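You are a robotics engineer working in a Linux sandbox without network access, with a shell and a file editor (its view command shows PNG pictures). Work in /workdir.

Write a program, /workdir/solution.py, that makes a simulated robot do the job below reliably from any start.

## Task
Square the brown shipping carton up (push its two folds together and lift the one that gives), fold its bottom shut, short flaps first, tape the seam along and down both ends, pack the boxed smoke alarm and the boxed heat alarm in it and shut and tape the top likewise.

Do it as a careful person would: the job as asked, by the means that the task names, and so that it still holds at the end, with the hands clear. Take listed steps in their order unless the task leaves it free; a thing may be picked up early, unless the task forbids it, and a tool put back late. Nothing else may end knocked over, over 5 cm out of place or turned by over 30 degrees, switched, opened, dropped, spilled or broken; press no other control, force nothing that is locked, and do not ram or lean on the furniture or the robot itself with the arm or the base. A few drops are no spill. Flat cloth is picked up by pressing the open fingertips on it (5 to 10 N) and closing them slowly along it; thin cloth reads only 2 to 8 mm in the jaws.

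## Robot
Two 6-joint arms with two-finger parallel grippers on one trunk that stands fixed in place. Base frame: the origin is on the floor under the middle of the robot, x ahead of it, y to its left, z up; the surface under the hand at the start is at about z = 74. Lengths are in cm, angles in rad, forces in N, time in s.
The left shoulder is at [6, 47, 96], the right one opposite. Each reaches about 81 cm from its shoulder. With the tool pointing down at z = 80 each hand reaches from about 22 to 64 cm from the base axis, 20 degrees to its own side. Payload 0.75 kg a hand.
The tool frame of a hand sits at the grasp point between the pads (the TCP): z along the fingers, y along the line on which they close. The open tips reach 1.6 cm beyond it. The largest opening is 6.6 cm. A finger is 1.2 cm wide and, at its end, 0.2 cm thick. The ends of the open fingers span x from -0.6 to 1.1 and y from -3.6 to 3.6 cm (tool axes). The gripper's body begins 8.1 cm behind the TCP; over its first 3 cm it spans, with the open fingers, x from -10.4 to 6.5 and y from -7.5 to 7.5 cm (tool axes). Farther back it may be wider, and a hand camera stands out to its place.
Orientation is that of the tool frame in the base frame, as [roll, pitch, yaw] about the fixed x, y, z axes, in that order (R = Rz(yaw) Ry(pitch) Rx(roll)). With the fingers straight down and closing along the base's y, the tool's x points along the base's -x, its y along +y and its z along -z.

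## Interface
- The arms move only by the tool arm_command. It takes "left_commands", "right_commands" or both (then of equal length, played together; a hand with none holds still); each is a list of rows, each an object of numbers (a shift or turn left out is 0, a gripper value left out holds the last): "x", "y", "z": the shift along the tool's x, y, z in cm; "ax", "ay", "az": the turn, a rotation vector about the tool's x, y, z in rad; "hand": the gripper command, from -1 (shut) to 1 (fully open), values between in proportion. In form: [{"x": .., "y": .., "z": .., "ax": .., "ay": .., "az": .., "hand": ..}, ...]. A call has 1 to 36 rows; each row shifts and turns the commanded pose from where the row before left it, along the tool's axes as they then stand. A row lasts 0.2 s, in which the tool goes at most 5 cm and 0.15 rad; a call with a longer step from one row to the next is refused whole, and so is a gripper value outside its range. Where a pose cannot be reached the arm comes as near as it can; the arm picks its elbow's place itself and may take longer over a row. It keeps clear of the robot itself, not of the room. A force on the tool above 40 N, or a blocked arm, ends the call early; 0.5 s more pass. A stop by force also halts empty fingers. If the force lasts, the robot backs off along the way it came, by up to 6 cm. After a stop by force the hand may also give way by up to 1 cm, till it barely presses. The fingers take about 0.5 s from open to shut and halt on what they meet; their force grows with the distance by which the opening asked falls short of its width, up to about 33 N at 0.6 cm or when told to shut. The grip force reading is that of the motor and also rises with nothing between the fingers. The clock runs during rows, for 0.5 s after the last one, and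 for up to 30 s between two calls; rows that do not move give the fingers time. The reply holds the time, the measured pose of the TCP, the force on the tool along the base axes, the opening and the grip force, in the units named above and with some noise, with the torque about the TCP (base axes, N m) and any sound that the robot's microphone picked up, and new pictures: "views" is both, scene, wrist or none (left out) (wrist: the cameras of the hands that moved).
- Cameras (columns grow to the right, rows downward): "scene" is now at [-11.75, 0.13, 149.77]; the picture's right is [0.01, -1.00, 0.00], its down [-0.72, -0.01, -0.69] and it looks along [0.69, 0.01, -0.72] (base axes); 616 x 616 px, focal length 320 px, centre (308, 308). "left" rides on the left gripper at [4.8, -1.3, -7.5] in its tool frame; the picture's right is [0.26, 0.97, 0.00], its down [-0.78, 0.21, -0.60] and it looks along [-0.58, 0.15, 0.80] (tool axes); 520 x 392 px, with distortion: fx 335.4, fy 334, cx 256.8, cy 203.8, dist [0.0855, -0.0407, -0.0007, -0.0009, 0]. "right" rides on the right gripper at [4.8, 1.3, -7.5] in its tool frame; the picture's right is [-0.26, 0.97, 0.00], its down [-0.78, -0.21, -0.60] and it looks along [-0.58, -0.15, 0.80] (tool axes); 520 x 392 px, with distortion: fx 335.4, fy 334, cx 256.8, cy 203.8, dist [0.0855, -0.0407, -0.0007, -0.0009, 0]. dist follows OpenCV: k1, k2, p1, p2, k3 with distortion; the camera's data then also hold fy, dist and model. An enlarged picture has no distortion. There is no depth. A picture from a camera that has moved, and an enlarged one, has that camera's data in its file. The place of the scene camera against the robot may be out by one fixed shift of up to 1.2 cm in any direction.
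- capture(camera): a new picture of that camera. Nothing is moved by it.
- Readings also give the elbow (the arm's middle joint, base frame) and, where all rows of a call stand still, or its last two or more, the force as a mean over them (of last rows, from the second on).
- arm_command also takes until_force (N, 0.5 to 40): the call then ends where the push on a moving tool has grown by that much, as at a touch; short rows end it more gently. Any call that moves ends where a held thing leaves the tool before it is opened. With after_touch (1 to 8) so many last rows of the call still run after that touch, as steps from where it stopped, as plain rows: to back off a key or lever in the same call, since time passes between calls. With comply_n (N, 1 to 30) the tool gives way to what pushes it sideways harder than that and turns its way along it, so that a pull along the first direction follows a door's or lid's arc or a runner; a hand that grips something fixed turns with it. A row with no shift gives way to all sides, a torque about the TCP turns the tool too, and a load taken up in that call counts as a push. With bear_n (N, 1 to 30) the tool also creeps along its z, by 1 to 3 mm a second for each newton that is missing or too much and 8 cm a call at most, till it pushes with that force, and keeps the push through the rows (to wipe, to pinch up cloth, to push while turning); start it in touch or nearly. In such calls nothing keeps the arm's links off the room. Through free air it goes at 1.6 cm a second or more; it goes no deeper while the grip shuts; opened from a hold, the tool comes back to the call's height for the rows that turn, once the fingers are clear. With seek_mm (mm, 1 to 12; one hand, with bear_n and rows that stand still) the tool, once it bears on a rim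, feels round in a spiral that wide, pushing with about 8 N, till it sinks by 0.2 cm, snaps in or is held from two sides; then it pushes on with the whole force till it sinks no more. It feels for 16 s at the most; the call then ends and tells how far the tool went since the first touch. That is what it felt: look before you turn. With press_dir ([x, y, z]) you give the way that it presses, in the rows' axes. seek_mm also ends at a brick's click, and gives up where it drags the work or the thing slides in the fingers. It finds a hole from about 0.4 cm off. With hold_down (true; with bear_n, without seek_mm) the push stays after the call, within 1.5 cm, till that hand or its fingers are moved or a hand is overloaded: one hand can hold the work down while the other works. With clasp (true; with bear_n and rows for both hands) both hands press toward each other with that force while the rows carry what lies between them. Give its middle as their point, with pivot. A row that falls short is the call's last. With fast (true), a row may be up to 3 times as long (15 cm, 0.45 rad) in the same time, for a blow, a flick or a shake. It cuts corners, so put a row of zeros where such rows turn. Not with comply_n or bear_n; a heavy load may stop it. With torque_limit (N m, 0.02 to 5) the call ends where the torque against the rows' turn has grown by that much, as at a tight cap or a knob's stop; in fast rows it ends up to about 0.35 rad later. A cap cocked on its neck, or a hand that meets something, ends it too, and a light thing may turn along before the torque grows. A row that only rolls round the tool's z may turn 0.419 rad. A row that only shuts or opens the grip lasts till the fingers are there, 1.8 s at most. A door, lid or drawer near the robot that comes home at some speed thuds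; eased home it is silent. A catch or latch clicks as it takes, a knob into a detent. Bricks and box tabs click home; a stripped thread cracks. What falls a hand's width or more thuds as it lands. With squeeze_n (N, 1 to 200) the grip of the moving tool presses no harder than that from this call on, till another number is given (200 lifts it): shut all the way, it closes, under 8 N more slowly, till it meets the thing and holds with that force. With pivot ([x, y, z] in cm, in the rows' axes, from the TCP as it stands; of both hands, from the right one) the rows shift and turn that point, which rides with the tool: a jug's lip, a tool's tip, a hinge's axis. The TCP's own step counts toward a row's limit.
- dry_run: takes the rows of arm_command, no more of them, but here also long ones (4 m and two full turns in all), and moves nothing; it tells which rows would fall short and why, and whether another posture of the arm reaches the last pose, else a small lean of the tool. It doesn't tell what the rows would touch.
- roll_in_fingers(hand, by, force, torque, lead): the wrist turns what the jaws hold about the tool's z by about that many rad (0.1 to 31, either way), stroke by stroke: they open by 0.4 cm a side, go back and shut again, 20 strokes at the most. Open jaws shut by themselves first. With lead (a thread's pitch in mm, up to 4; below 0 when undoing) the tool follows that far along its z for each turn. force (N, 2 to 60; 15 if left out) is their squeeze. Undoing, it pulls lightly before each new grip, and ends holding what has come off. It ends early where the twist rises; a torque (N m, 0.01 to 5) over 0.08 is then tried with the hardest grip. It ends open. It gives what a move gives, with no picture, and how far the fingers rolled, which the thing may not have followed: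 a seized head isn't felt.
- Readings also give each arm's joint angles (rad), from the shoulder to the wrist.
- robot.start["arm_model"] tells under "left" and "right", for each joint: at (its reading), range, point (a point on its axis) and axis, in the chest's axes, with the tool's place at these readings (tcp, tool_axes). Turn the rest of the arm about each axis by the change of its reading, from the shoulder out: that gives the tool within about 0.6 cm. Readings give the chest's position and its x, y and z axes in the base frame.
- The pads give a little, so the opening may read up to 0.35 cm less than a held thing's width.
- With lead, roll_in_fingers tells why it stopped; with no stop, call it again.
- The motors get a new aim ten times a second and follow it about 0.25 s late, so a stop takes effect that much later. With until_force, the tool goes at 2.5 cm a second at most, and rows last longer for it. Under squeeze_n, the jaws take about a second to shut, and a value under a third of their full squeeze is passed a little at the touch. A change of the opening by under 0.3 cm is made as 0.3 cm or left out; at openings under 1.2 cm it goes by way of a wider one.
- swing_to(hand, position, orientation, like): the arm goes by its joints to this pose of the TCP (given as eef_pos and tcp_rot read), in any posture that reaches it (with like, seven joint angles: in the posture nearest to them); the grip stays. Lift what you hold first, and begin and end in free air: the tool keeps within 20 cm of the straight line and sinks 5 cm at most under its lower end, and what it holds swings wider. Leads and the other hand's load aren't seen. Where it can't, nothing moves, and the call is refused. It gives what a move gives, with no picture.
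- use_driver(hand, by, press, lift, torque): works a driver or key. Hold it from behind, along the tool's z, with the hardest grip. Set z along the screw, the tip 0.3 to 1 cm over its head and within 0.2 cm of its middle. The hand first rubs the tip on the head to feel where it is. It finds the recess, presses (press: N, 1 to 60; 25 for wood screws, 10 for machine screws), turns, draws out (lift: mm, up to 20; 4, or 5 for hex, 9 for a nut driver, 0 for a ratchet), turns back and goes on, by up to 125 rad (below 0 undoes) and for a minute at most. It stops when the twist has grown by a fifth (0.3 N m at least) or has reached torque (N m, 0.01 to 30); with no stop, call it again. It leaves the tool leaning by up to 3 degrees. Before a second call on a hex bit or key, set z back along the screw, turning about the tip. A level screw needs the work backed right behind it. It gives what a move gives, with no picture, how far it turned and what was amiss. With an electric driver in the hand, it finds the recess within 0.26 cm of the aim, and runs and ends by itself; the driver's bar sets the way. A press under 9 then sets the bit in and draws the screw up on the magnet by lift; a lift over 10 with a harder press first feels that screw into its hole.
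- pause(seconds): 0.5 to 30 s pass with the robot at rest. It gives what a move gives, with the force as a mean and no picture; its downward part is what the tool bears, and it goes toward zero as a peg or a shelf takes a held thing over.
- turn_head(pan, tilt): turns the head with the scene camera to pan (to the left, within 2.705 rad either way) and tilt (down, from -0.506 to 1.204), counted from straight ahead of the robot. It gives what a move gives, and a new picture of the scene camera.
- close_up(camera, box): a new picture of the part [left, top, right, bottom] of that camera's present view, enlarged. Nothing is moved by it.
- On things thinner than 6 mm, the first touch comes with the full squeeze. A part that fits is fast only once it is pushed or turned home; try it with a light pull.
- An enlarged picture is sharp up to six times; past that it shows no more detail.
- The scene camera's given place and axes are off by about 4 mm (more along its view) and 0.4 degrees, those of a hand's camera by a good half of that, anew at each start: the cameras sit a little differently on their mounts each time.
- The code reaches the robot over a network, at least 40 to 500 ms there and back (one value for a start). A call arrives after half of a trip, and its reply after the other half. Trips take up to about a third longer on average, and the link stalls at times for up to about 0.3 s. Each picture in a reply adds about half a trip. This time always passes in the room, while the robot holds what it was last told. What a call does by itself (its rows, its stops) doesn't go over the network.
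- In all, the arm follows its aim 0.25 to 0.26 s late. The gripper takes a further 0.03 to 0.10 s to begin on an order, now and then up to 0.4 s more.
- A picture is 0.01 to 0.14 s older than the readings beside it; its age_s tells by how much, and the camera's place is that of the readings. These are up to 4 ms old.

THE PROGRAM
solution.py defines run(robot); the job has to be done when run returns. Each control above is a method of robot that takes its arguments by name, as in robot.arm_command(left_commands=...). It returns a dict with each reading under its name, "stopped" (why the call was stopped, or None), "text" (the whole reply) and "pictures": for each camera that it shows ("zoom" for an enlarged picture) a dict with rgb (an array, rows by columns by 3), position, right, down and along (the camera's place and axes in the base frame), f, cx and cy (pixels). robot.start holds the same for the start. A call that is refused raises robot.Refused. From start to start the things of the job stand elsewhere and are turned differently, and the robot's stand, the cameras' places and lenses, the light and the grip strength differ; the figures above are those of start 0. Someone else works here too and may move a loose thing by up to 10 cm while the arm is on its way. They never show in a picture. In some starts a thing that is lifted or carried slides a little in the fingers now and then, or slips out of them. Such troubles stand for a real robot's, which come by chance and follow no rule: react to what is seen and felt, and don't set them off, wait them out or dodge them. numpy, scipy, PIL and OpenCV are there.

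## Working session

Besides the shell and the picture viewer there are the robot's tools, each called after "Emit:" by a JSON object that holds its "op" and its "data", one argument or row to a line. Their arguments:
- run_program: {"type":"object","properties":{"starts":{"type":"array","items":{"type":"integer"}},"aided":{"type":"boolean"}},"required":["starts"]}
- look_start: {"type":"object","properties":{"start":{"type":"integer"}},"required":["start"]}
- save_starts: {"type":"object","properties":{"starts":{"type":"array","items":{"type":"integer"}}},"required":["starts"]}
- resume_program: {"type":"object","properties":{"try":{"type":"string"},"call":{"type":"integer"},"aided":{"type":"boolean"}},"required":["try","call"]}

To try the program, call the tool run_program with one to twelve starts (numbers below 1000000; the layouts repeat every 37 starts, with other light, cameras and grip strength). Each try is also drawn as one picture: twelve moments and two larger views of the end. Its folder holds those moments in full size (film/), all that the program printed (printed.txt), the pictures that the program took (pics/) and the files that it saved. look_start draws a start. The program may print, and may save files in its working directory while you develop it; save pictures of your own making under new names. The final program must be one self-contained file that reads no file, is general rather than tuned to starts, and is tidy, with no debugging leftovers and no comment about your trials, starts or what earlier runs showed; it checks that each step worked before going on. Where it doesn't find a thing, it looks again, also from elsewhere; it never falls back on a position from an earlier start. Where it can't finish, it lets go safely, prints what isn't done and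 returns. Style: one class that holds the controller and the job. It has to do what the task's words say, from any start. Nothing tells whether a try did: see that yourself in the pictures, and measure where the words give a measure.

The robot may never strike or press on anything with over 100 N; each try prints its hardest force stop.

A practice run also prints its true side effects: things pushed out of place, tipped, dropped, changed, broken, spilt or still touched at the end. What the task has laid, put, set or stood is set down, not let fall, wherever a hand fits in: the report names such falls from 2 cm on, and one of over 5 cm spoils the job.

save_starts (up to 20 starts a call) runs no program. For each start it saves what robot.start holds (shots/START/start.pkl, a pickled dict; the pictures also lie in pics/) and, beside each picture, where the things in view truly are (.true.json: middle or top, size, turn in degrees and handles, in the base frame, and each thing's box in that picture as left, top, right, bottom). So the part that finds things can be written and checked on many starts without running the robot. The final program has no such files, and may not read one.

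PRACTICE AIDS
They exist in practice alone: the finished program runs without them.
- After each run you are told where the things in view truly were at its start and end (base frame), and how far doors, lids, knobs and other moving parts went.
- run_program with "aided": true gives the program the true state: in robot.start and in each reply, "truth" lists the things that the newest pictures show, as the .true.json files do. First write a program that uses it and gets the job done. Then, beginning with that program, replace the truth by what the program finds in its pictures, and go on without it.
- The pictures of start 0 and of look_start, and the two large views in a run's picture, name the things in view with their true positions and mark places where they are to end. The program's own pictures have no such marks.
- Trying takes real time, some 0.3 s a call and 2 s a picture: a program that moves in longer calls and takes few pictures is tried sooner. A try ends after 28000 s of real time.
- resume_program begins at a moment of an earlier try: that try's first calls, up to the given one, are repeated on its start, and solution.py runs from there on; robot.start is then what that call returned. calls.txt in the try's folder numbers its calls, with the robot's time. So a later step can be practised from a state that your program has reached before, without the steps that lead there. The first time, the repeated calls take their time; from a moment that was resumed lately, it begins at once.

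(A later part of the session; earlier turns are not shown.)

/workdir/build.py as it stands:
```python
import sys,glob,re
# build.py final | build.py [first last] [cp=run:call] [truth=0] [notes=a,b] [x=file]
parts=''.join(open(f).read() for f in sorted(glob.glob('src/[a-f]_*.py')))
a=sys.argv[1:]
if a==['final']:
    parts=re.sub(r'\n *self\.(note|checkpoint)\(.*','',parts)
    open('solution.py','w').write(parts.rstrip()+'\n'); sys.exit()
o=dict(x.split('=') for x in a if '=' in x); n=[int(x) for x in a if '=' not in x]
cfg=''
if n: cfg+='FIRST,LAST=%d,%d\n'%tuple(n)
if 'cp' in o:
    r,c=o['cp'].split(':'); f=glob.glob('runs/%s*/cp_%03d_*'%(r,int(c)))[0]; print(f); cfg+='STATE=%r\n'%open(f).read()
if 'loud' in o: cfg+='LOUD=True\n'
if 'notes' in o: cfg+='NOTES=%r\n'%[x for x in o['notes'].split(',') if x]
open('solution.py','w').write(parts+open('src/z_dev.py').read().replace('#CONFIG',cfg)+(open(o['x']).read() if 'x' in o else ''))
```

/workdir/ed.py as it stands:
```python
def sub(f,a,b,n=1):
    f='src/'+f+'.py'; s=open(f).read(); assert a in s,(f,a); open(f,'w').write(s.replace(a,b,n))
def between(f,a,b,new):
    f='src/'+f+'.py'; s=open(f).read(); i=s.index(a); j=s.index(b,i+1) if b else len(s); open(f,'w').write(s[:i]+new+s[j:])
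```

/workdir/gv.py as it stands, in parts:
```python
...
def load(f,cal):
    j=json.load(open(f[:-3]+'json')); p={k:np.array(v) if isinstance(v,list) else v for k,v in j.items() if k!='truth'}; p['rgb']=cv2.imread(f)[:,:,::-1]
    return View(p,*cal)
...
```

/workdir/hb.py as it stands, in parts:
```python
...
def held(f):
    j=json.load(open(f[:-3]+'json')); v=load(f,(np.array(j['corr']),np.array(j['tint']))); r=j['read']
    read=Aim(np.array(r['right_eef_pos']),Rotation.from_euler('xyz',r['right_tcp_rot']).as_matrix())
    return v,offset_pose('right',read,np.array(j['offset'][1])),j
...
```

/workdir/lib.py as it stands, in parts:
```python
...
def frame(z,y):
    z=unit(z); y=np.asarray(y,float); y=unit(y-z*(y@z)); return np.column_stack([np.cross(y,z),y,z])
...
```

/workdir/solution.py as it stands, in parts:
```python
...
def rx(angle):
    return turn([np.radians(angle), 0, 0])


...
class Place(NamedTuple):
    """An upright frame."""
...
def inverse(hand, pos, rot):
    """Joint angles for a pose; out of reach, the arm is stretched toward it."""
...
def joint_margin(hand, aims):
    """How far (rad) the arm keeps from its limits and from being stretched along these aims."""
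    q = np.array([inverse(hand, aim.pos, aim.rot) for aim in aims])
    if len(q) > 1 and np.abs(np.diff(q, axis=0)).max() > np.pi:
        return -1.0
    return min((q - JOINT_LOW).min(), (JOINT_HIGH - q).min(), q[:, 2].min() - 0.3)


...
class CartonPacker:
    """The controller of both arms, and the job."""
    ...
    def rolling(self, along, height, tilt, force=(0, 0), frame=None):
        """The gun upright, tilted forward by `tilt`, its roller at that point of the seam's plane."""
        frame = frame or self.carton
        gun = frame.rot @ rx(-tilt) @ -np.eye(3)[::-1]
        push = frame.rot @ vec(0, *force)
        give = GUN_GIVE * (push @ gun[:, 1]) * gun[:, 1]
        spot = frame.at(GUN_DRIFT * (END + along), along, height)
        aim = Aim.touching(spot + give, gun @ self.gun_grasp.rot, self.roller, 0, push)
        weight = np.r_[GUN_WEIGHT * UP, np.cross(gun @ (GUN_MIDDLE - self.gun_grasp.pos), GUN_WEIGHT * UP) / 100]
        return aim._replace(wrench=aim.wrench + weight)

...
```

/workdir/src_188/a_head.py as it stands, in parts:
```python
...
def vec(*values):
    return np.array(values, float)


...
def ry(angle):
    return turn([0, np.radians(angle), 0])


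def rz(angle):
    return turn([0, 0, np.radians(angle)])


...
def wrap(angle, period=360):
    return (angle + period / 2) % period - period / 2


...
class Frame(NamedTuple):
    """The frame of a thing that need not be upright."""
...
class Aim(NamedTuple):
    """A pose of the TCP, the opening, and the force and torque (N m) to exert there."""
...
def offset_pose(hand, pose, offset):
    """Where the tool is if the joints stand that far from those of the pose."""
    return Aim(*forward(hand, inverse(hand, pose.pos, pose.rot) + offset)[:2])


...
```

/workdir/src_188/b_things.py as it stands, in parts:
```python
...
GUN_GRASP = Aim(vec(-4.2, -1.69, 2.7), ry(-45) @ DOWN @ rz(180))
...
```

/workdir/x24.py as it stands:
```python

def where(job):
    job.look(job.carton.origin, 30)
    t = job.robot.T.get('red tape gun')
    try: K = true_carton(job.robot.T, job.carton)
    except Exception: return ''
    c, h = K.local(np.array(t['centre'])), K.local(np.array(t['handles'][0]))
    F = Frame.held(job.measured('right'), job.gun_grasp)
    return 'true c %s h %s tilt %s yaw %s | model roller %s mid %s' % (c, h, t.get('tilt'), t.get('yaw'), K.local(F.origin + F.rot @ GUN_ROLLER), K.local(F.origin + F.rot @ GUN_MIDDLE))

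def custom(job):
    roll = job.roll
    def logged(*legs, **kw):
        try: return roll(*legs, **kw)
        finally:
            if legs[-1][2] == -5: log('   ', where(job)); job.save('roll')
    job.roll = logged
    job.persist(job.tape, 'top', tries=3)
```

```bash
cd /workdir && grep -v "q down" runs/190_start209/log.txt | cut -c1-210 | head -120
```

```text
539 seen carton (38.5 -5.1 86.4|3) 0.93 71.09  ERR -0.14 0.46 -0.6 | (38.6 -5.6 80.5|3) wall - B - - - - T - 87 49 51
542 still (38.5 -5.1 86.4|3) (38.4 -5.1 86.4|3) 422.84 423.01 0.91  
544 slide moved [ 6.28 10.69 -2.18] [ -5.82 -10.59  -2.38]  
548 seen carton (37.3 -14.1 86.4|48) 0.83 50.66  ERR -0.57 0.63 -0.1 | (37.9 -14.7 80.5|48) wall - B - 90 - 90 T 87 87 49 51
550 q arrival 0.32 [-0.18 -0.14 -0.22]  
554 still (37.3 -14.1 86.4|48) (37.3 -14.1 86.4|48) 348.51 349.13 0.71  
555 held shut [-0.21  7.59  0.58]  
556 seen carton (37.3 -14.1 86.4|47) 0.61 89.54  ERR -0.49 0.63 -0.5 | (37.8 -14.7 80.5|48) wall 90 B 90 - 90 90 T 90 90 88 90
558 seen tape gun (47.6 -58.3 74.0|4) 0.93  ERR -0.59 0.31 0.3
561 q arrival 0.42 [-0.1  -0.39 -0.12]  
563 still (47.6 -58.3 74.0|4) (47.7 -58.2 74.0|4) 99.85 100.16 0.92  
564 q arrival 0.24 [0.07 0.23 0.02]  
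570 gun held [-4.99 -1.69  2.65] [ 0.   -8.21 -0.  ] 0.46  
573 q arrival 0.29 [ 0.03 -0.22  0.19]  
575 roll [-13.4  -4.7  -5. ] [0.17 0.29 0.09] rip 
    true c [ -0.16 -18.29  15.4 ] h [ -0.07 -16.32  24.7 ] tilt 89 yaw -78.0 | model roller [  0.16 -10.7    1.46] mid [  0.07 -17.17  15.22]
577 roll [-13.1  -1.5  -5. ] [-0.    0.49 -0.06] rip 
    true c [ -0.15 -18.01  18.5 ] h [  0.17 -15.83  27.8 ] tilt 87 yaw -88.0 | model roller [ -0.   -10.21   4.51] mid [  0.07 -16.71  18.25]
579 roll [-12.6   0.   -5. ] [-0.11  0.2  -0.11]  
    true c [ -0.21 -17.8   20.1 ] h [  0.05 -15.4   29.3 ] tilt 86 yaw -83.0 | model roller [ -0.1  -10.01   5.96] mid [ -0.   -16.4   19.75]
581 roll [-12.6   0.4  -5. ] [-0.12  0.25 -0.16]  
    true c [ -0.28 -17.72  20.3 ] h [  0.05 -15.4   29.6 ] tilt 86 yaw -84.0 | model roller [-0.11 -9.96  6.3 ] mid [ -0.04 -16.37  20.09]
583 roll [-12.6   0.8  -5. ] [0.41 1.04 0.68]  
    true c [ -0.03 -17.1   21.5 ] h [  0.14 -14.91  30.7 ] tilt 86 yaw -87.0 | model roller [ 0.43 -9.17  7.55] mid [  0.17 -15.82  21.21]
585 roll [-12.6   1.2  -5. ] [0.24 1.33 0.56]  
    true c [ -0.09 -16.88  21.7 ] h [  0.29 -14.78  31.  ] tilt 86 yaw -97.0 | model roller [ 0.26 -8.88  7.83] mid [  0.1  -15.6   21.47]
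587 roll [-12.6   1.6  -5. ] [0.72 4.55 0.86]  
    true c [  0.21 -13.64  21.6 ] h [  0.49 -13.65  31.1 ] tilt 88 yaw 148.0 | model roller [ 0.77 -5.66  8.53] mid [  0.67 -13.09  21.79]
589 roll [-9.4  1.6 -5. ] [ 0.07 -0.    0.03] snap, rip 
    true c [ -0.46 -15.73  21.1 ] h [ -0.15 -15.18  30.6 ] tilt 88 yaw 152.0 | model roller [ 0.15 -8.74  7.53] mid [  0.02 -15.21  21.28]
591 roll [-2.2  1.6 -5. ] [-0.13  0.03  0.02] rip, rip 
    true c [-0.37 -8.09 21.1 ] h [ 0.02 -7.47 30.6 ] tilt 88 yaw 156.0 | model roller [ 0.14 -1.31  7.56] mid [ 0.19 -7.65 21.37]
592 on top  
597 roll [ 9.8  1.6 35. ] [ 0.05  0.09 -0.16] rip, rip, rip, rip, rip 
598 roll [11.6  1.5 50. ] [ 0.   -0.36 -0.15] rip 
599 roll [12.4  1.5 56. ] [ 0.04 -0.13 -0.17]  
600 roll [12.9  1.5 56. ] [-0.27  0.8  -1.73]  
600 far edge  
601 roll [13.  -1.5 65. ] [ 0.24 -0.54 -0.09] rip 
602 retry tape the tape broke  | (37.9 -14.7 80.5|48) wall 90 B 90 - 90 90 T 90 90 90 90 gun x -1.2 tilt 93
610 q arrival 0.18 [-0.13 -0.11 -0.03] snap 
623 seen carton (37.3 -14.1 86.4|48) 0.97 89.78  ERR -0.59 0.61 -0.2 | (37.9 -14.7 80.5|48) wall - B - - - 90 T 90 90 90 90
625 q arrival 0.21 [-0.14 -0.1  -0.11]  
629 still (37.3 -14.1 86.4|48) (37.3 -14.1 86.4|48) 349.64 350.33 0.76  
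630 held shut [-0.19  7.66  0.52]  
631 seen carton (37.3 -14.2 86.4|48) 0.63 88.90  ERR -0.52 0.66 -0.1 | (37.9 -14.8 80.5|48) wall 90 B 90 - 90 90 T 90 90 90 90
633 seen tape gun (47.9 -58.3 74.0|4) 0.94  ERR -0.53 0.35 0.0
636 q arrival 0.44 [-0.17 -0.38  0.16]  
640 still (47.9 -58.3 74.0|4) (47.9 -58.2 74.0|4) 100.09 100.30 0.92  
641 q arrival 0.32 [-0.06 -0.31 -0.05]  
649 gun held [-5.26 -1.69  2.4 ] [ 0.   -7.57  0.  ] 0.46  
652 q arrival 0.10 [ 0.06  0.08 -0.01]  
653 roll [-13.4  -4.7  -5. ] [0.4  0.41 0.09] rip 
    true c [  0.19 -18.31  15.3 ] h [  0.22 -16.26  24.6 ] tilt 89 yaw -77.0 | model roller [  0.47 -10.54   1.46] mid [  0.32 -17.08  15.18]
655 roll [-13.   -1.5  -5. ] [ 0.13  0.72 -0.07]  
    true c [  0.14 -17.81  18.4 ] h [  0.4  -15.56  27.7 ] tilt 86 yaw -85.0 | model roller [ 0.21 -9.82  4.49] mid [  0.24 -16.36  18.21]
656 lane 0  
657 roll [-15.3  -1.5  -5. ] [0.02 0.12 0.07]  
    true c [ -0.38 -21.26  18.  ] h [ -0.06 -20.42  27.5 ] tilt 88 yaw 157.0 | model roller [  0.05 -14.29   4.5 ] mid [  0.04 -20.72  18.28]
659 q arrival 0.20 [-0.    0.07  0.18]  
661 roll [-13.4  -4.7  -5. ] [ 0.31  0.66 -0.01]  
    true c [  0.73 -18.16  14.8 ] h [  1.11 -16.06  24.1 ] tilt 87 yaw -96.0 | model roller [  1.31 -10.32   1.35] mid [  1.26 -16.82  15.1 ]
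663 roll [-12.7  -1.5  -5. ] [ 0.04  0.85 -0.2 ]  
    true c [  0.68 -17.66  17.9 ] h [  1.22 -15.28  27.1 ] tilt 84 yaw -93.0 | model roller [ 1.06 -9.48  4.37] mid [  1.23 -16.06  18.07]
664 lane 0.90  
665 roll [-14.9  -1.5  -5. ] [-0.05  0.   -0.06]  
    true c [  0.09 -21.03  17.5 ] h [  0.7  -20.21  26.9 ] tilt 86 yaw 172.0 | model roller [  0.92 -14.06   4.37] mid [  0.95 -20.48  18.15]
667 q arrival 0.21 [ 0.15 -0.11 -0.1 ]  
669 roll [-13.4  -4.7  -5. ] [0.3  1.11 0.07]  
    true c [ -1.42 -17.88  14.6 ] h [ -0.81 -15.57  23.8 ] tilt 84 yaw -101.0 | model roller [-0.52 -9.84  1.44] mid [ -0.53 -16.39  15.15]
671 roll [-12.3  -1.5  -5. ] [ 0.07  1.   -0.13]  
    true c [ -1.52 -17.16  17.7 ] h [ -0.69 -14.51  26.8 ] tilt 81 yaw -93.0 | model roller [-0.73 -8.85  4.43] mid [ -0.59 -15.3   18.2 ]
672 lane -0.90  
673 roll [-14.3  -1.5  -5. ] [ 0.08 -0.01 -0.01]  
    true c [ -2.11 -20.39  17.1 ] h [ -1.28 -19.37  26.6 ] tilt 85 yaw -174.0 | model roller [ -0.77 -13.45   4.42] mid [ -0.83 -19.78  18.24]
675 retry tape the tape did not stick to the first end wall  | (37.9 -14.9 80.5|48) wall 90 B 90 - 90 90 T 90 90 90 90 gun x -3.4 tilt 85
  HEARD 683 heard: thud
  TEXT 683 stopped in row 6 (right hand): the held thing left the tool; the commanded pose is now the measured one
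691 seen carton (37.3 -14.2 86.4|48) 0.97 88.09 snap thud ERR -0.61 0.64 -0.1 | (37.9 -14.9 80.5|48) wall - B - - - 90 T 90 90 90 90
693 q arrival 0.23 [-0.18 -0.07 -0.13]  
697 still (37.3 -14.2 86.4|48) (37.3 -14.2 86.4|48) 350.71 350.78 0.77  
698 held shut [-0.15  7.62  0.51]  
699 seen carton (37.4 -14.3 86.4|48) 0.63 88.17  ERR -0.56 0.62 0.1 | (38.0 -15.0 80.5|48) wall 90 B 90 - 90 90 T 90 90 90 90
707 fallen tape gun 2 (48.0 -52.7 74.0|17) 0.69 0.24  
711 q arrival 0.15 [-0.05 -0.14 -0.01]  
712 still (48.0 -52.7 74.0|17) (48.0 -52.7 74.0|18) 83.16 83.32 0.64  
729 fallen tape gun 1 (45.3 -48.7 74.0|46) 0.71 0.95  
733 seen tape gun (46.9 -50.1 74.0|26) 0.95  ERR -0.51 0.19 0.6
735 q arrival 0.20 [-0.03 -0.05 -0.19]  
737 still (46.9 -50.1 74.0|26) (46.9 -50.1 74.0|25) 102.94 103.11 0.94  
738 q arrival 0.18 [ 0.16 -0.03  0.08]  
746 gun held [-5.18 -1.69  2.5 ] [-0.   -8.27  0.  ] 0.47  
749 q arrival 0.34 [ 0.04 -0.01  0.33]  
751 roll [-13.4  -4.7  -5. ] [0.37 0.18 0.03] rip 
    true c [  0.36 -18.35  15.5 ] h [  0.46 -16.38  24.8 ] tilt 89 yaw -76.0 | model roller [  0.52 -10.73   1.4 ] mid [  0.46 -17.2   15.15]
753 roll [-13.2  -1.5  -5. ] [ 0.18  0.48 -0.15] rip 
    true c [  0.31 -18.    18.6 ] h [  0.49 -15.81  27.8 ] tilt 87 yaw -83.0 | model roller [  0.33 -10.25   4.42] mid [  0.34 -16.71  18.18]
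755 roll [-12.7   0.   -5. ] [ 0.1   0.25 -0.14] rip 
    true c [  0.32 -17.72  20.1 ] h [  0.51 -15.39  29.3 ] tilt 86 yaw -80.0 | model roller [  0.26 -10.     5.93] mid [  0.34 -16.39  19.71]
757 roll [-12.7   0.4  -5. ] [ 0.08  0.35 -0.01]  
    true c [  0.2  -17.64  20.8 ] h [  0.39 -15.32  30.  ] tilt 86 yaw -79.0 | model roller [ 0.21 -9.9   6.46] mid [  0.23 -16.3   20.24]
759 roll [-12.7   0.8  -5. ] [1.03 3.13 1.36] rip 
    true c [  0.93 -13.72  21.6 ] h [  1.   -13.65  31.1 ] tilt 90 yaw 139.0 | model roller [ 1.14 -7.13  8.23] mid [  0.73 -14.32  21.61]
761 roll [-9.5  1.6 -5. ] [ 0.11  0.44 -0.13] rip 
    true c [  0.05 -15.44  21.1 ] h [  0.22 -14.89  30.6 ] tilt 89 yaw 147.0 | model roller [ 0.27 -8.34  7.36] mid [  0.23 -14.89  21.07]
763 roll [-2.3  1.4 -5. ] [ 0.09 -0.06  0.05] rip, rip 
    true c [ 0.17 -8.23 21.2 ] h [ 0.28 -7.59 30.7 ] tilt 89 yaw 148.0 | model roller [ 0.41 -1.44  7.43] mid [ 0.36 -7.73 21.26]
764 on top  
769 roll [ 9.7  1.5 35. ] [-0.    0.02 -0.12] rip, rip, rip, rip 
770 roll [11.5  1.4 50. ] [ 0.11 -0.33 -0.17] rip 
771 roll [12.3  1.4 56. ] [ 0.02 -0.3  -0.13]  
772 roll [12.8  1.4 56. ] [-0.27  0.63 -1.79]  
772 far edge  
773 roll [12.7 -1.4 65. ] [ 0.21 -0.52 -0.18] rip 
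774 roll [12.2 -4.3 65. ] [ 0.13 -0.28 -0.19] rip, snap, rip 
775 roll [11.9 -4.1 56. ] [ 0.11 -0.3  -0.15] snap, rip 
776 roll [14.9  6.  30. ] [ 0.16  0.01 -0.05] snap 
782 q arrival 0.42 [-0.4   0.01 -0.14]  
797 seen carton (37.4 -14.4 86.4|48) 0.97 84.93  ERR -0.58 0.65 -0.2 | (38.0 -15.1 80.5|48) wall - B - - - 90 T 90 90 90 90
798 taped 0.40  
```

```bash
cd /workdir && python3 vs.py 4 400 190_start209/g576_roll 190_start209/g578_roll 190_start209/g586_roll 190_start209/g588_roll 190_start209/g590_roll 190_start209/g654_roll 190_start209/g656_roll 190_start209/g672_roll; sed -n 22,60p src/b_things.py
```

```text
# The gun's frame: x from the handle to the roller, z along the roller; it travels toward -y.
GUN_MIDDLE, GUN_TOP, GUN_ROLLER = vec(0, 0, 2.9), vec(3.8, 0, 5.7), vec(14.3, -5.15, 2.95)
ROLLER, TAIL = 1.05, -4.7  # its radius, and its height at the ends of a strip
HANDLE = 2.2  # as the jaws read it
HANDLE_DIP = 0.7  # by which its end lies lower when the gun is upside down
GUN_TIP, GUN_SPAN = 15.3, 28.3  # its x, and its distance from where the end of the handle is gripped
GUN_BODY = vec(19, 12.6, 6)  # all but its handle
GUN_GIVE = 0.2  # cm by which the roller yields to each newton, unseen by the joints
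GUN_DRIFT = 0.018  # cm by which it strays sideways for each centimetre along the seam
GUN_GRASP = Aim(vec(-4.2, -1.69, 2.7), ry(-45) @ DOWN @ rz(180))
GUN_LANE = Place(vec(42, -43, TABLE), 22)  # free table beside the carton, where the gun can do no harm if it falls
GUN_SAG = 8  # by which it turns in the pads, until its handle lies against the palm

TIP = vec(0, 0, 1.6)
UPPER_CORNER, LOWER_CORNER = vec(-0.6, 0, 1.6), vec(0.6, 0, 1.6)  # of a leaning hand's tips


def clearance(points, place, size):
    """Distance of points from a cuboid that stands on `place`."""
    outside = np.abs(place.local(points) - size[2] / 2 * UP) - size / 2
    return (np.linalg.norm(np.maximum(outside, 0), axis=1) + np.minimum(outside.max(axis=1), 0)).min()
```

View /workdir/m.png

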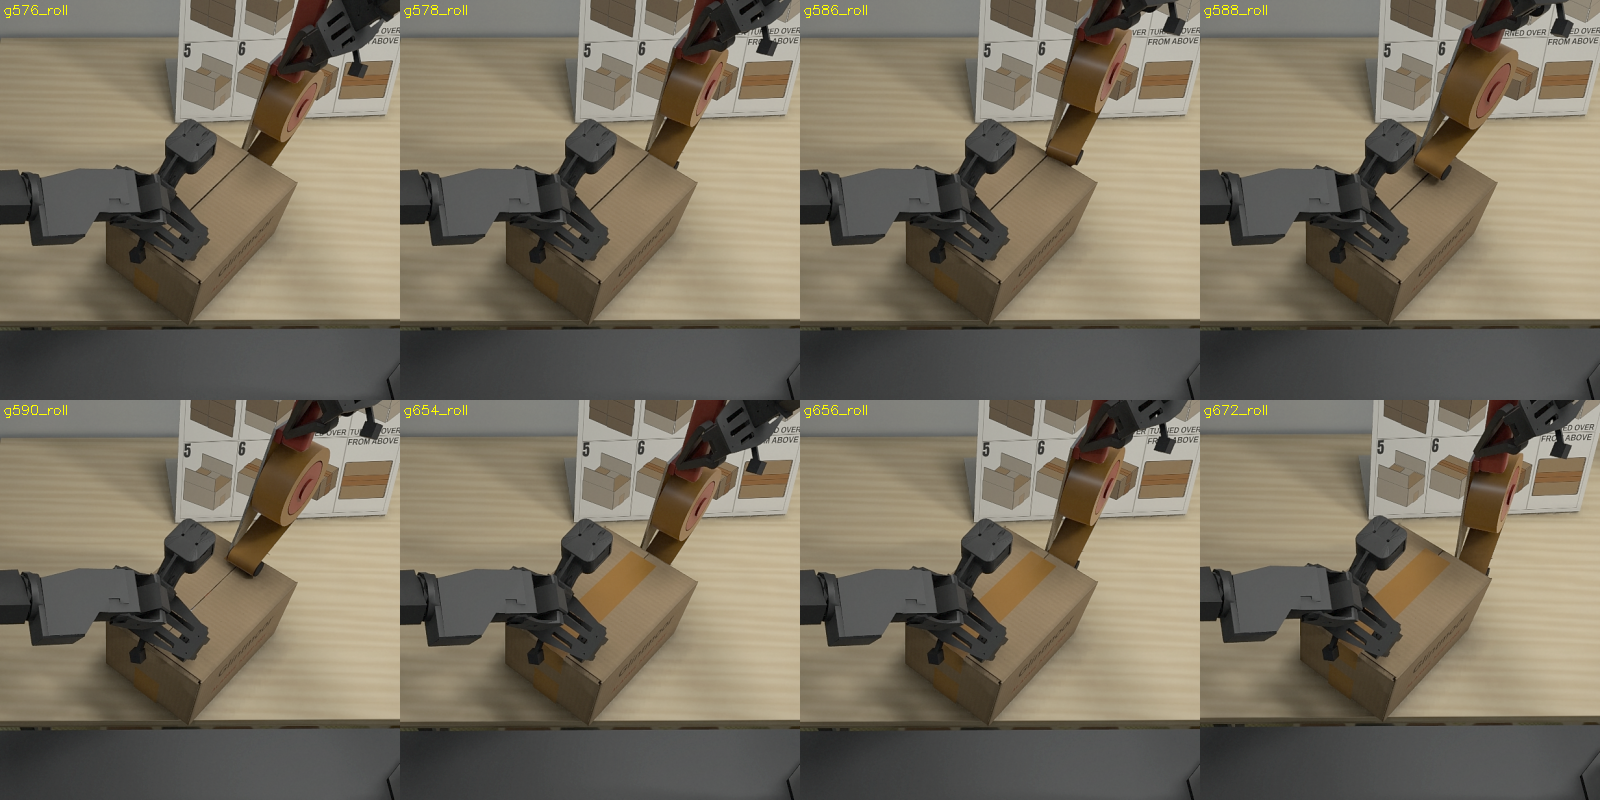

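```bash
cd /workdir && cat > hg2.py <<'E'
from hb import *
import glob,sys
np.set_printoptions(precision=2,suppress=True)
ims=[]
fs=[f for p in sys.argv[1:] for f in sorted(glob.glob('runs/'+p+'.png'))]
for f in fs:
    j=json.load(open(f[:-3]+'json')); r=j['read']
    t=[t for t in j['truth'] if 'gun' in t['name']][0]
    print(f[-14:],{k:v for k,v in t.items() if k not in('name','box')}, r['right_tcp_rot'])
E
python3 hg2.py '190_start209/g57*_roll' '190_start209/g65*_roll' | cut -c1-300; grep -n "class Frame" -A22 src/*.py | cut -d- -f3-; grep -n "def gun_shape" -A22 src/b_vision.py
```

```text
/g576_roll.png {'centre': [51.3, -27.1, 95.9], 'size': [30.7, 12.5, 5.8], 'yaw': -78.0, 'tilt': 89, 'foot_top_z': [80.4, 111.5], 'handles': [[49.9, -25.7, 105.2]]} [3.073, 0.635, -2.347]
/g578_roll.png {'centre': [51.1, -26.9, 99.0], 'size': [30.7, 12.5, 5.8], 'yaw': -88.0, 'tilt': 87, 'foot_top_z': [83.3, 114.7], 'handles': [[49.7, -25.2, 108.3]]} [3.071, 0.627, -2.344]
/g654_roll.png {'centre': [51.6, -27.0, 95.8], 'size': [30.7, 12.5, 5.8], 'yaw': -77.0, 'tilt': 89, 'foot_top_z': [80.2, 111.3], 'handles': [[50.1, -25.6, 105.1]]} [3.066, 0.651, -2.348]
/g656_roll.png {'centre': [51.2, -26.7, 98.9], 'size': [30.7, 12.5, 5.8], 'yaw': -85.0, 'tilt': 86, 'foot_top_z': [83.1, 114.7], 'handles': [[49.7, -25.0, 108.2]]} [3.066, 0.644, -2.34]
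/g658_roll.png {'centre': [53.4, -29.4, 98.5], 'size': [30.7, 12.5, 5.8], 'yaw': 157.0, 'tilt': 88, 'foot_top_z': [82.5, 114.4], 'handles': [[53.0, -28.6, 108.0]]} [3.075, 0.642, -2.34]
src/a_head.py:98:class Frame(NamedTuple):
    """The frame of a thing that need not be upright."""
    origin: np.ndarray
    rot: np.ndarray

    @classmethod
    def held(cls, pose, grasp):
        """From the pose of the tool, and from its pose in the thing's frame."""
        rot = pose.rot @ grasp.rot.T
        return cls(pose.pos - rot @ grasp.pos, rot)

    def local(self, point):
        return (point - self.origin) @ self.rot


# ---------------------------------------------------------------------------- the arms

SHOULDER = {"left": vec(6, 47, 96), "right": vec(6, -47, 96)}
JOINT_SIGN = {"left": vec(-1, 1, 1, -1, 1, -1), "right": np.ones(6)}
JOINT_LOW = vec(-3.054, -1.815, 0.035, -3.054, 0.1, -3.054)  # the wrist bends one way only
JOINT_HIGH = vec(3.054, 1.221, 3.106, 3.054, 2.199, 3.054)
UPPER_ARM, FOREARM, HAND = vec(5.96, 0, 30), 30.0, 19.98
REACH = 59.5  # from shoulder to wrist; a straighter arm follows poorly
51:def gun_shape(eye):
52-    handle = np.array([(x, -1.69 + 1.2 * cos(a), 2.9 + 1.8 * sin(a))
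53-                       for x in (-15.35, -2.2) for a in range(0, 360, 30)])
54-    roll, roller = cylinder(3.8, 0.92, 5.35, (0.55, 5.35)), cylinder(*GUN_ROLLER[:2], 1.1, (0.55, 5.35))
55-    if abs(unit(eye)[2]) < 0.3:  # edge on
56-        return {"handle": [handle], "tape": [np.vstack([roll, roller])]}
57-    return {"handle": [handle], "roll": [roll]}
58-
59-
60-def fallen_gun_shape(rot, height, plate):
61-    """The gun turned by `rot`, its middle that high. From behind, a plate of that colour hides part of the roll."""
62-    outline = np.array([(14, -5, 0.1), (6.2, 2.4, 0.1), (-3.5, 1.8, 0.1), (-3.5, -3.6, 0.1)])
63-    front = {**gun_shape(UP), "tape": [cylinder(*GUN_ROLLER[:2], 1.1, (0.55, 5.35))]}
64-    front, back = ({colour: [(solid - GUN_MIDDLE) @ rot.T + height * UP] for colour, (solid,) in solids.items()}
65-                   for solids in (front, {plate: [outline], **gun_shape(UP)}))
66-    return lambda eye: back if unit(eye) @ rot[:, 2] < -0.2 else front
67-
68-
69-FLIPPED_GUN = fallen_gun_shape(rx(180), GUN_MIDDLE[2], "metal")
70-# On the rim of its roll and the end of its handle, the gun has its plate upright, where it mirrors the table.
71-STANDING_GUNS = (fallen_gun_shape(ry(-20.4) @ rx(-90), 4.9, "mirror"),
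72-                 fallen_gun_shape(ry(-6.4) @ rx(90), 4.6, "mirror"))
73-
```

```bash
cd /workdir && cat > hg2.py <<'E'
from hb import *
import glob,sys
np.set_printoptions(precision=1,suppress=True)
ims=[]
fs=[f for p in sys.argv[1:] for f in sorted(glob.glob('runs/'+p+'.png'))]
off=np.array(json.load(open(glob.glob(fs[0].rsplit('/',1)[0]+'/g*_gun_held.json')[0]))['offset'][1])
for f in fs:
    j=json.load(open(f[:-3]+'json')); r=j['read']
    t=[t for t in j['truth'] if 'gun' in t['name']][0]
    # full rotation from truth: x axis heading (yaw), z tilt, handle vector
    d=np.array(t['handles'][0])-np.array(t['centre'])
    read=Aim(np.array(r['right_eef_pos']),Rotation.from_euler('xyz',r['right_tcp_rot']).as_matrix())
    pose=offset_pose('right',read,off); F=Frame.held(pose,GUN_GRASP._replace(rot=ry(-8)@GUN_GRASP.rot))
    K=rz(48)
    def res(v):
        R=Rotation.from_rotvec(v).as_matrix()@F.rot
        x=R[:,0]; h=np.hypot(*x[:2])
        return np.r_[(R@vec(-9.4,-1.69,0)-d)/0.05, (np.degrees(np.arccos(R[2,2]))-t['tilt'])/0.3, wrap(np.degrees(np.arctan2(x[1],x[0]))-t['yaw'])/0.3]
    s=least_squares(res,np.zeros(3)); R=Rotation.from_rotvec(s.x).as_matrix()@F.rot
    print(f[-14:],'yield in carton axes',np.degrees(s.x)@K,'in tool axes',np.degrees(s.x)@pose.rot,'roller axis',np.degrees(np.arcsin((R[:,2]@K)[1:])),'cost %.1f'%s.cost)
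E
python3 hg2.py '190_start209/g5[789]*_roll' '190_start209/g6[567]*_roll' '190_start209/g7[56]*_roll'| cut -c1-300
```

```text
/g576_roll.png yield in carton axes [-7.   1.2  3.5] in tool axes [ 3.5  1.4 -6.9] roller axis [-2.6  1.2] cost 0.9
/g578_roll.png yield in carton axes [-8.2  2.4  5.3] in tool axes [ 3.5  2.8 -9. ] roller axis [-4.7  3.1] cost 0.4
/g580_roll.png yield in carton axes [-8.8  3.1 10.4] in tool axes [  1.1   3.9 -13.3] roller axis [-9.8  4.3] cost 1.7
/g582_roll.png yield in carton axes [-8.7  3.   8.7] in tool axes [  2.    3.7 -12. ] roller axis [-7.9  4. ] cost 0.3
/g584_roll.png yield in carton axes [-9.1  3.5 14.1] in tool axes [ -1.    4.8 -16.5] roller axis [-12.2   4. ] cost 1.7
/g586_roll.png yield in carton axes [-8.7  3.7  8.8] in tool axes [  2.    4.4 -12. ] roller axis [-7.1  4. ] cost 0.0
/g588_roll.png yield in carton axes [0.8 1.5 1.3] in tool axes [-1.3  1.8 -0.4] roller axis [0.1 1.9] cost 0.7
/g590_roll.png yield in carton axes [1.5 1.7 0.2] in tool axes [-1.2  1.8  0.8] roller axis [1.3 1.9] cost 0.3
/g592_roll.png yield in carton axes [ 1.6  1.8 -0.1] in tool axes [-1.1  1.8  1.2] roller axis [0.6 2.2] cost 0.3
/g654_roll.png yield in carton axes [-7.5  2.2  5.9] in tool axes [ 2.4  2.7 -9.1] roller axis [-5.2  1.5] cost 2.5
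/g656_roll.png yield in carton axes [-9.   3.8 10.2] in tool axes [  1.2   4.8 -13.3] roller axis [-10.   4.] cost 0.1
/g658_roll.png yield in carton axes [-0.   2.6 -1. ] in tool axes [0.8 2.5 1. ] roller axis [1.2 1.9] cost 0.1
/g662_roll.png yield in carton axes [-7.6  3.8  3.6] in tool axes [ 4.1  4.1 -7.3] roller axis [-3.2  3.2] cost 0.8
/g664_roll.png yield in carton axes [-9.7  5.4 10.4] in tool axes [  1.7   6.5 -13.7] roller axis [-10.4   6.1] cost 0.3
/g666_roll.png yield in carton axes [ 0.2  4.2 -1. ] in tool axes [0.7 4.1 1.2] roller axis [1.3 3.7] cost 2.4
/g670_roll.png yield in carton axes [-8.7  6.3  9.7] in tool axes [  1.3   7.3 -12.4] roller axis [-9.5  6.2] cost 2.5
/g672_roll.png yield in carton axes [-10.7   8.3  13.2] in tool axes [  0.8   9.7 -16.2] roller axis [-13.3   9. ] cost 0.3
/g674_roll.png yield in carton axes [-0.7  5.7 -1.8] in tool axes [1.9 5.5 1.4] roller axis [2.1 4.8] cost 0.6
/g752_roll.png yield in carton axes [-7.   1.2  2.9] in tool axes [ 3.9  1.4 -6.4] roller axis [-2.4  1.2] cost 0.7
/g754_roll.png yield in carton axes [-8.2  2.4  8.6] in tool axes [  1.6   3.2 -11.6] roller axis [-8.2  3.1] cost 2.0
/g756_roll.png yield in carton axes [-8.9  2.9 11.5] in tool axes [  0.4   3.9 -14.3] roller axis [-11.3   4. ] cost 0.7
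/g758_roll.png yield in carton axes [-9.   2.9 11.4] in tool axes [  0.5   4.  -14.3] roller axis [-11.1   4. ] cost 0.7
/g760_roll.png yield in carton axes [1.3 0.8 1.5] in tool axes [-1.9  1.1 -0.3] roller axis [0.3 0.2] cost 1.1
/g762_roll.png yield in carton axes [1.1 0.8 0.9] in tool axes [-1.4  0.9  0. ] roller axis [-0.4  1. ] cost 0.2
/g764_roll.png yield in carton axes [1.7 1.  2.3] in tool axes [-2.7  1.2 -0.7] roller axis [-2.4  0.9] cost 0.3
```

```bash
cd /workdir && python3 - <<'E'
from ed import *
sub('e_job','gun = frame.rot @ rx(-tilt) @ -np.eye(3)[::-1]','gun = frame.rot @ rz(-GUN_TWIST * max(force[0], 0)) @ rx(-tilt) @ -np.eye(3)[::-1]')
sub('b_things','GUN_DRIFT =','GUN_TWIST = 0.75  # degrees by which each newton of forward push turns it off a wall\nGUN_DRIFT =')
E
python3 build.py final; python3 - <<'E'
import importlib.util,numpy as np
sp=importlib.util.spec_from_file_location('s','/workdir/solution.py'); s=importlib.util.module_from_spec(sp); sp.loader.exec_module(s)
np.set_printoptions(precision=2,suppress=True)
P=s.CartonPacker.__new__(s.CartonPacker); P.gun_grasp=s.GUN_GRASP._replace(rot=s.ry(-8)@s.GUN_GRASP.rot)
for z in (86.6,94.8):
 for yaw in (42,49,56):
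  P.carton=s.Place(s.vec(37.5,-14.5,z if z<90 else 86.6+0),yaw)
  for tw in (0,0.75):
    s.GUN_TWIST=tw
    a=[P.rolling(-13.4,h,-5,(8,0)) for h in (-4.7,2)]
    print(z,yaw,tw,s.inverse('right',a[0].pos,a[0].rot),s.inverse('right',a[1].pos,a[1].rot),'%.2f'%s.joint_margin('right',a))
 break
print(s.HINGES)
E
python3 build.py notes=x cp=189_start209:537 x=x24.py
```

```text
86.6 42 0 [ 0.31  0.07  1.82  0.49  0.73 -0.68] [ 0.31  0.03  1.64  0.4   0.93 -0.55] 0.63
86.6 42 0.75 [ 0.33  0.05  1.85  0.4   0.67 -0.51] [ 0.33 -0.    1.68  0.32  0.88 -0.4 ] 0.57
86.6 49 0 [ 0.3   0.16  1.71  0.54  0.82 -0.81] [ 0.3   0.12  1.53  0.46  1.01 -0.68] 0.72
86.6 49 0.75 [ 0.32  0.12  1.75  0.48  0.75 -0.67] [ 0.32  0.08  1.58  0.4   0.94 -0.55] 0.65
86.6 56 0 [ 0.3   0.24  1.59  0.58  0.91 -0.91] [ 0.3   0.21  1.41  0.51  1.09 -0.78] 0.81
86.6 56 0.75 [ 0.32  0.21  1.64  0.53  0.83 -0.79] [ 0.32  0.17  1.46  0.46  1.02 -0.67] 0.73
{'bottom': 94.85, 'top': 86.43}
runs/189_start209/cp_537_9_taping_the_top.b64
```

Emit:
{"op": "resume_program", "data": {
  "try": "189_start209",
  "call": 537,
  "aided": true
}}

```text
start 209: the program ran to its end; ended at 1190 s after 92 calls; force stops 0; side effects: none; picture: runs/191_start209/film.png
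truly, at the start (base frame, cm): brown shipping carton middle [38.5, -12.2, 74.2], turned -91.0 degrees; boxed smoke alarm middle [37.6, 9.0, 79.2], turned -17.0 degrees; brown shipping carton inside top [32.8, -12.1, 82.8], turned -91.0 degrees; boxed heat alarm middle [60.8, 3.9, 79.2], turned 156.0 degrees; brown shipping carton front bottom flap middle [27.9, -12.1, 74.2], turned to 0.0 degrees (shut 90.0, open 0.0); brown shipping carton left bottom flap middle [28.3, -8.6, 74.9], turned to 0.0 degrees (shut 90.0, open 0.0); brown shipping carton left wall middle [38.5, -8.7, 74.9], turned to 2.0 degrees (shut 90.0, open 0.0); brown shipping carton back bottom flap middle [27.7, -29.1, 75.2], turned to 0.0 degrees (shut 90.0, open 0.0); brown shipping carton back wall middle [38.3, -29.2, 75.2], turned to 178.0 degrees (shut 90.0, open 0.0); brown shipping carton left top flap middle [48.8, -8.8, 74.9], turned to 0.0 degrees (shut 90.0, open 0.0); brown shipping carton front top flap middle [49.1, -12.3, 74.2], turned to 0.0 degrees (shut 90.0, open 0.0); brown shipping carton back top flap middle [48.9, -29.3, 75.2], turned to 0.0 degrees (shut 90.0, open 0.0)
truly, at the end (base frame, cm): brown shipping carton middle [43.7, -8.3, 80.5], turned -42.0 degrees; boxed smoke alarm middle [41.6, -17.9, 79.9], turned -42.0 degrees; brown shipping carton back top flap middle [34.9, -17.9, 86.8], turned to 90.1 degrees (shut 90.0, open 0.0); brown shipping carton right top flap middle [43.7, -20.0, 86.4], turned to 90.0 degrees (shut 90.0, open 0.0); brown shipping carton back wall middle [32.0, -21.1, 80.5], turned to 90.1 degrees (shut 90.0, open 0.0); brown shipping carton right wall middle [46.8, -22.9, 80.5], turned to 89.9 degrees (shut 90.0, open 0.0); brown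 shipping carton front top flap middle [40.8, -11.5, 86.8], turned to 90.3 degrees (shut 90.0, open 0.0); brown shipping carton left top flap middle [32.0, -9.4, 86.4], turned to 90.0 degrees (shut 90.0, open 0.0); red tape gun middle [48.4, -58.5, 76.9], turned 4.0 degrees
truly, parts that move: brown shipping carton front bottom flap turns from 90 (shut) to 0 (open) degrees: 0 at the start, 0 to 90 on the way, 90 at the end; brown shipping carton left bottom flap turns from 90 (shut) to 0 (open) degrees: 0 at the start, 0 to 0 on the way, 0 at the end; brown shipping carton left wall turns from 90 (shut) to 0 (open) degrees: 2 at the start, 2 to 90 on the way, 89.9 at the end; brown shipping carton back bottom flap turns from 90 (shut) to 0 (open) degrees: 0 at the start, 0 to 90 on the way, 90 at the end; brown shipping carton back wall turns from 90 (shut) to 0 (open) degrees: 178 at the start, 90 to 178 on the way, 90.1 at the end; brown shipping carton left top flap turns from 90 (shut) to 0 (open) degrees: 0 at the start, 0 to 90 on the way, 90 at the end; brown shipping carton front top flap turns from 90 (shut) to 0 (open) degrees: 0 at the start, 0 to 90.3 on the way, 90.3 at the end; brown shipping carton back top flap turns from 90 (shut) to 0 (open) degrees: 0 at the start, 0 to 90.3 on the way, 90.1 at the end
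```

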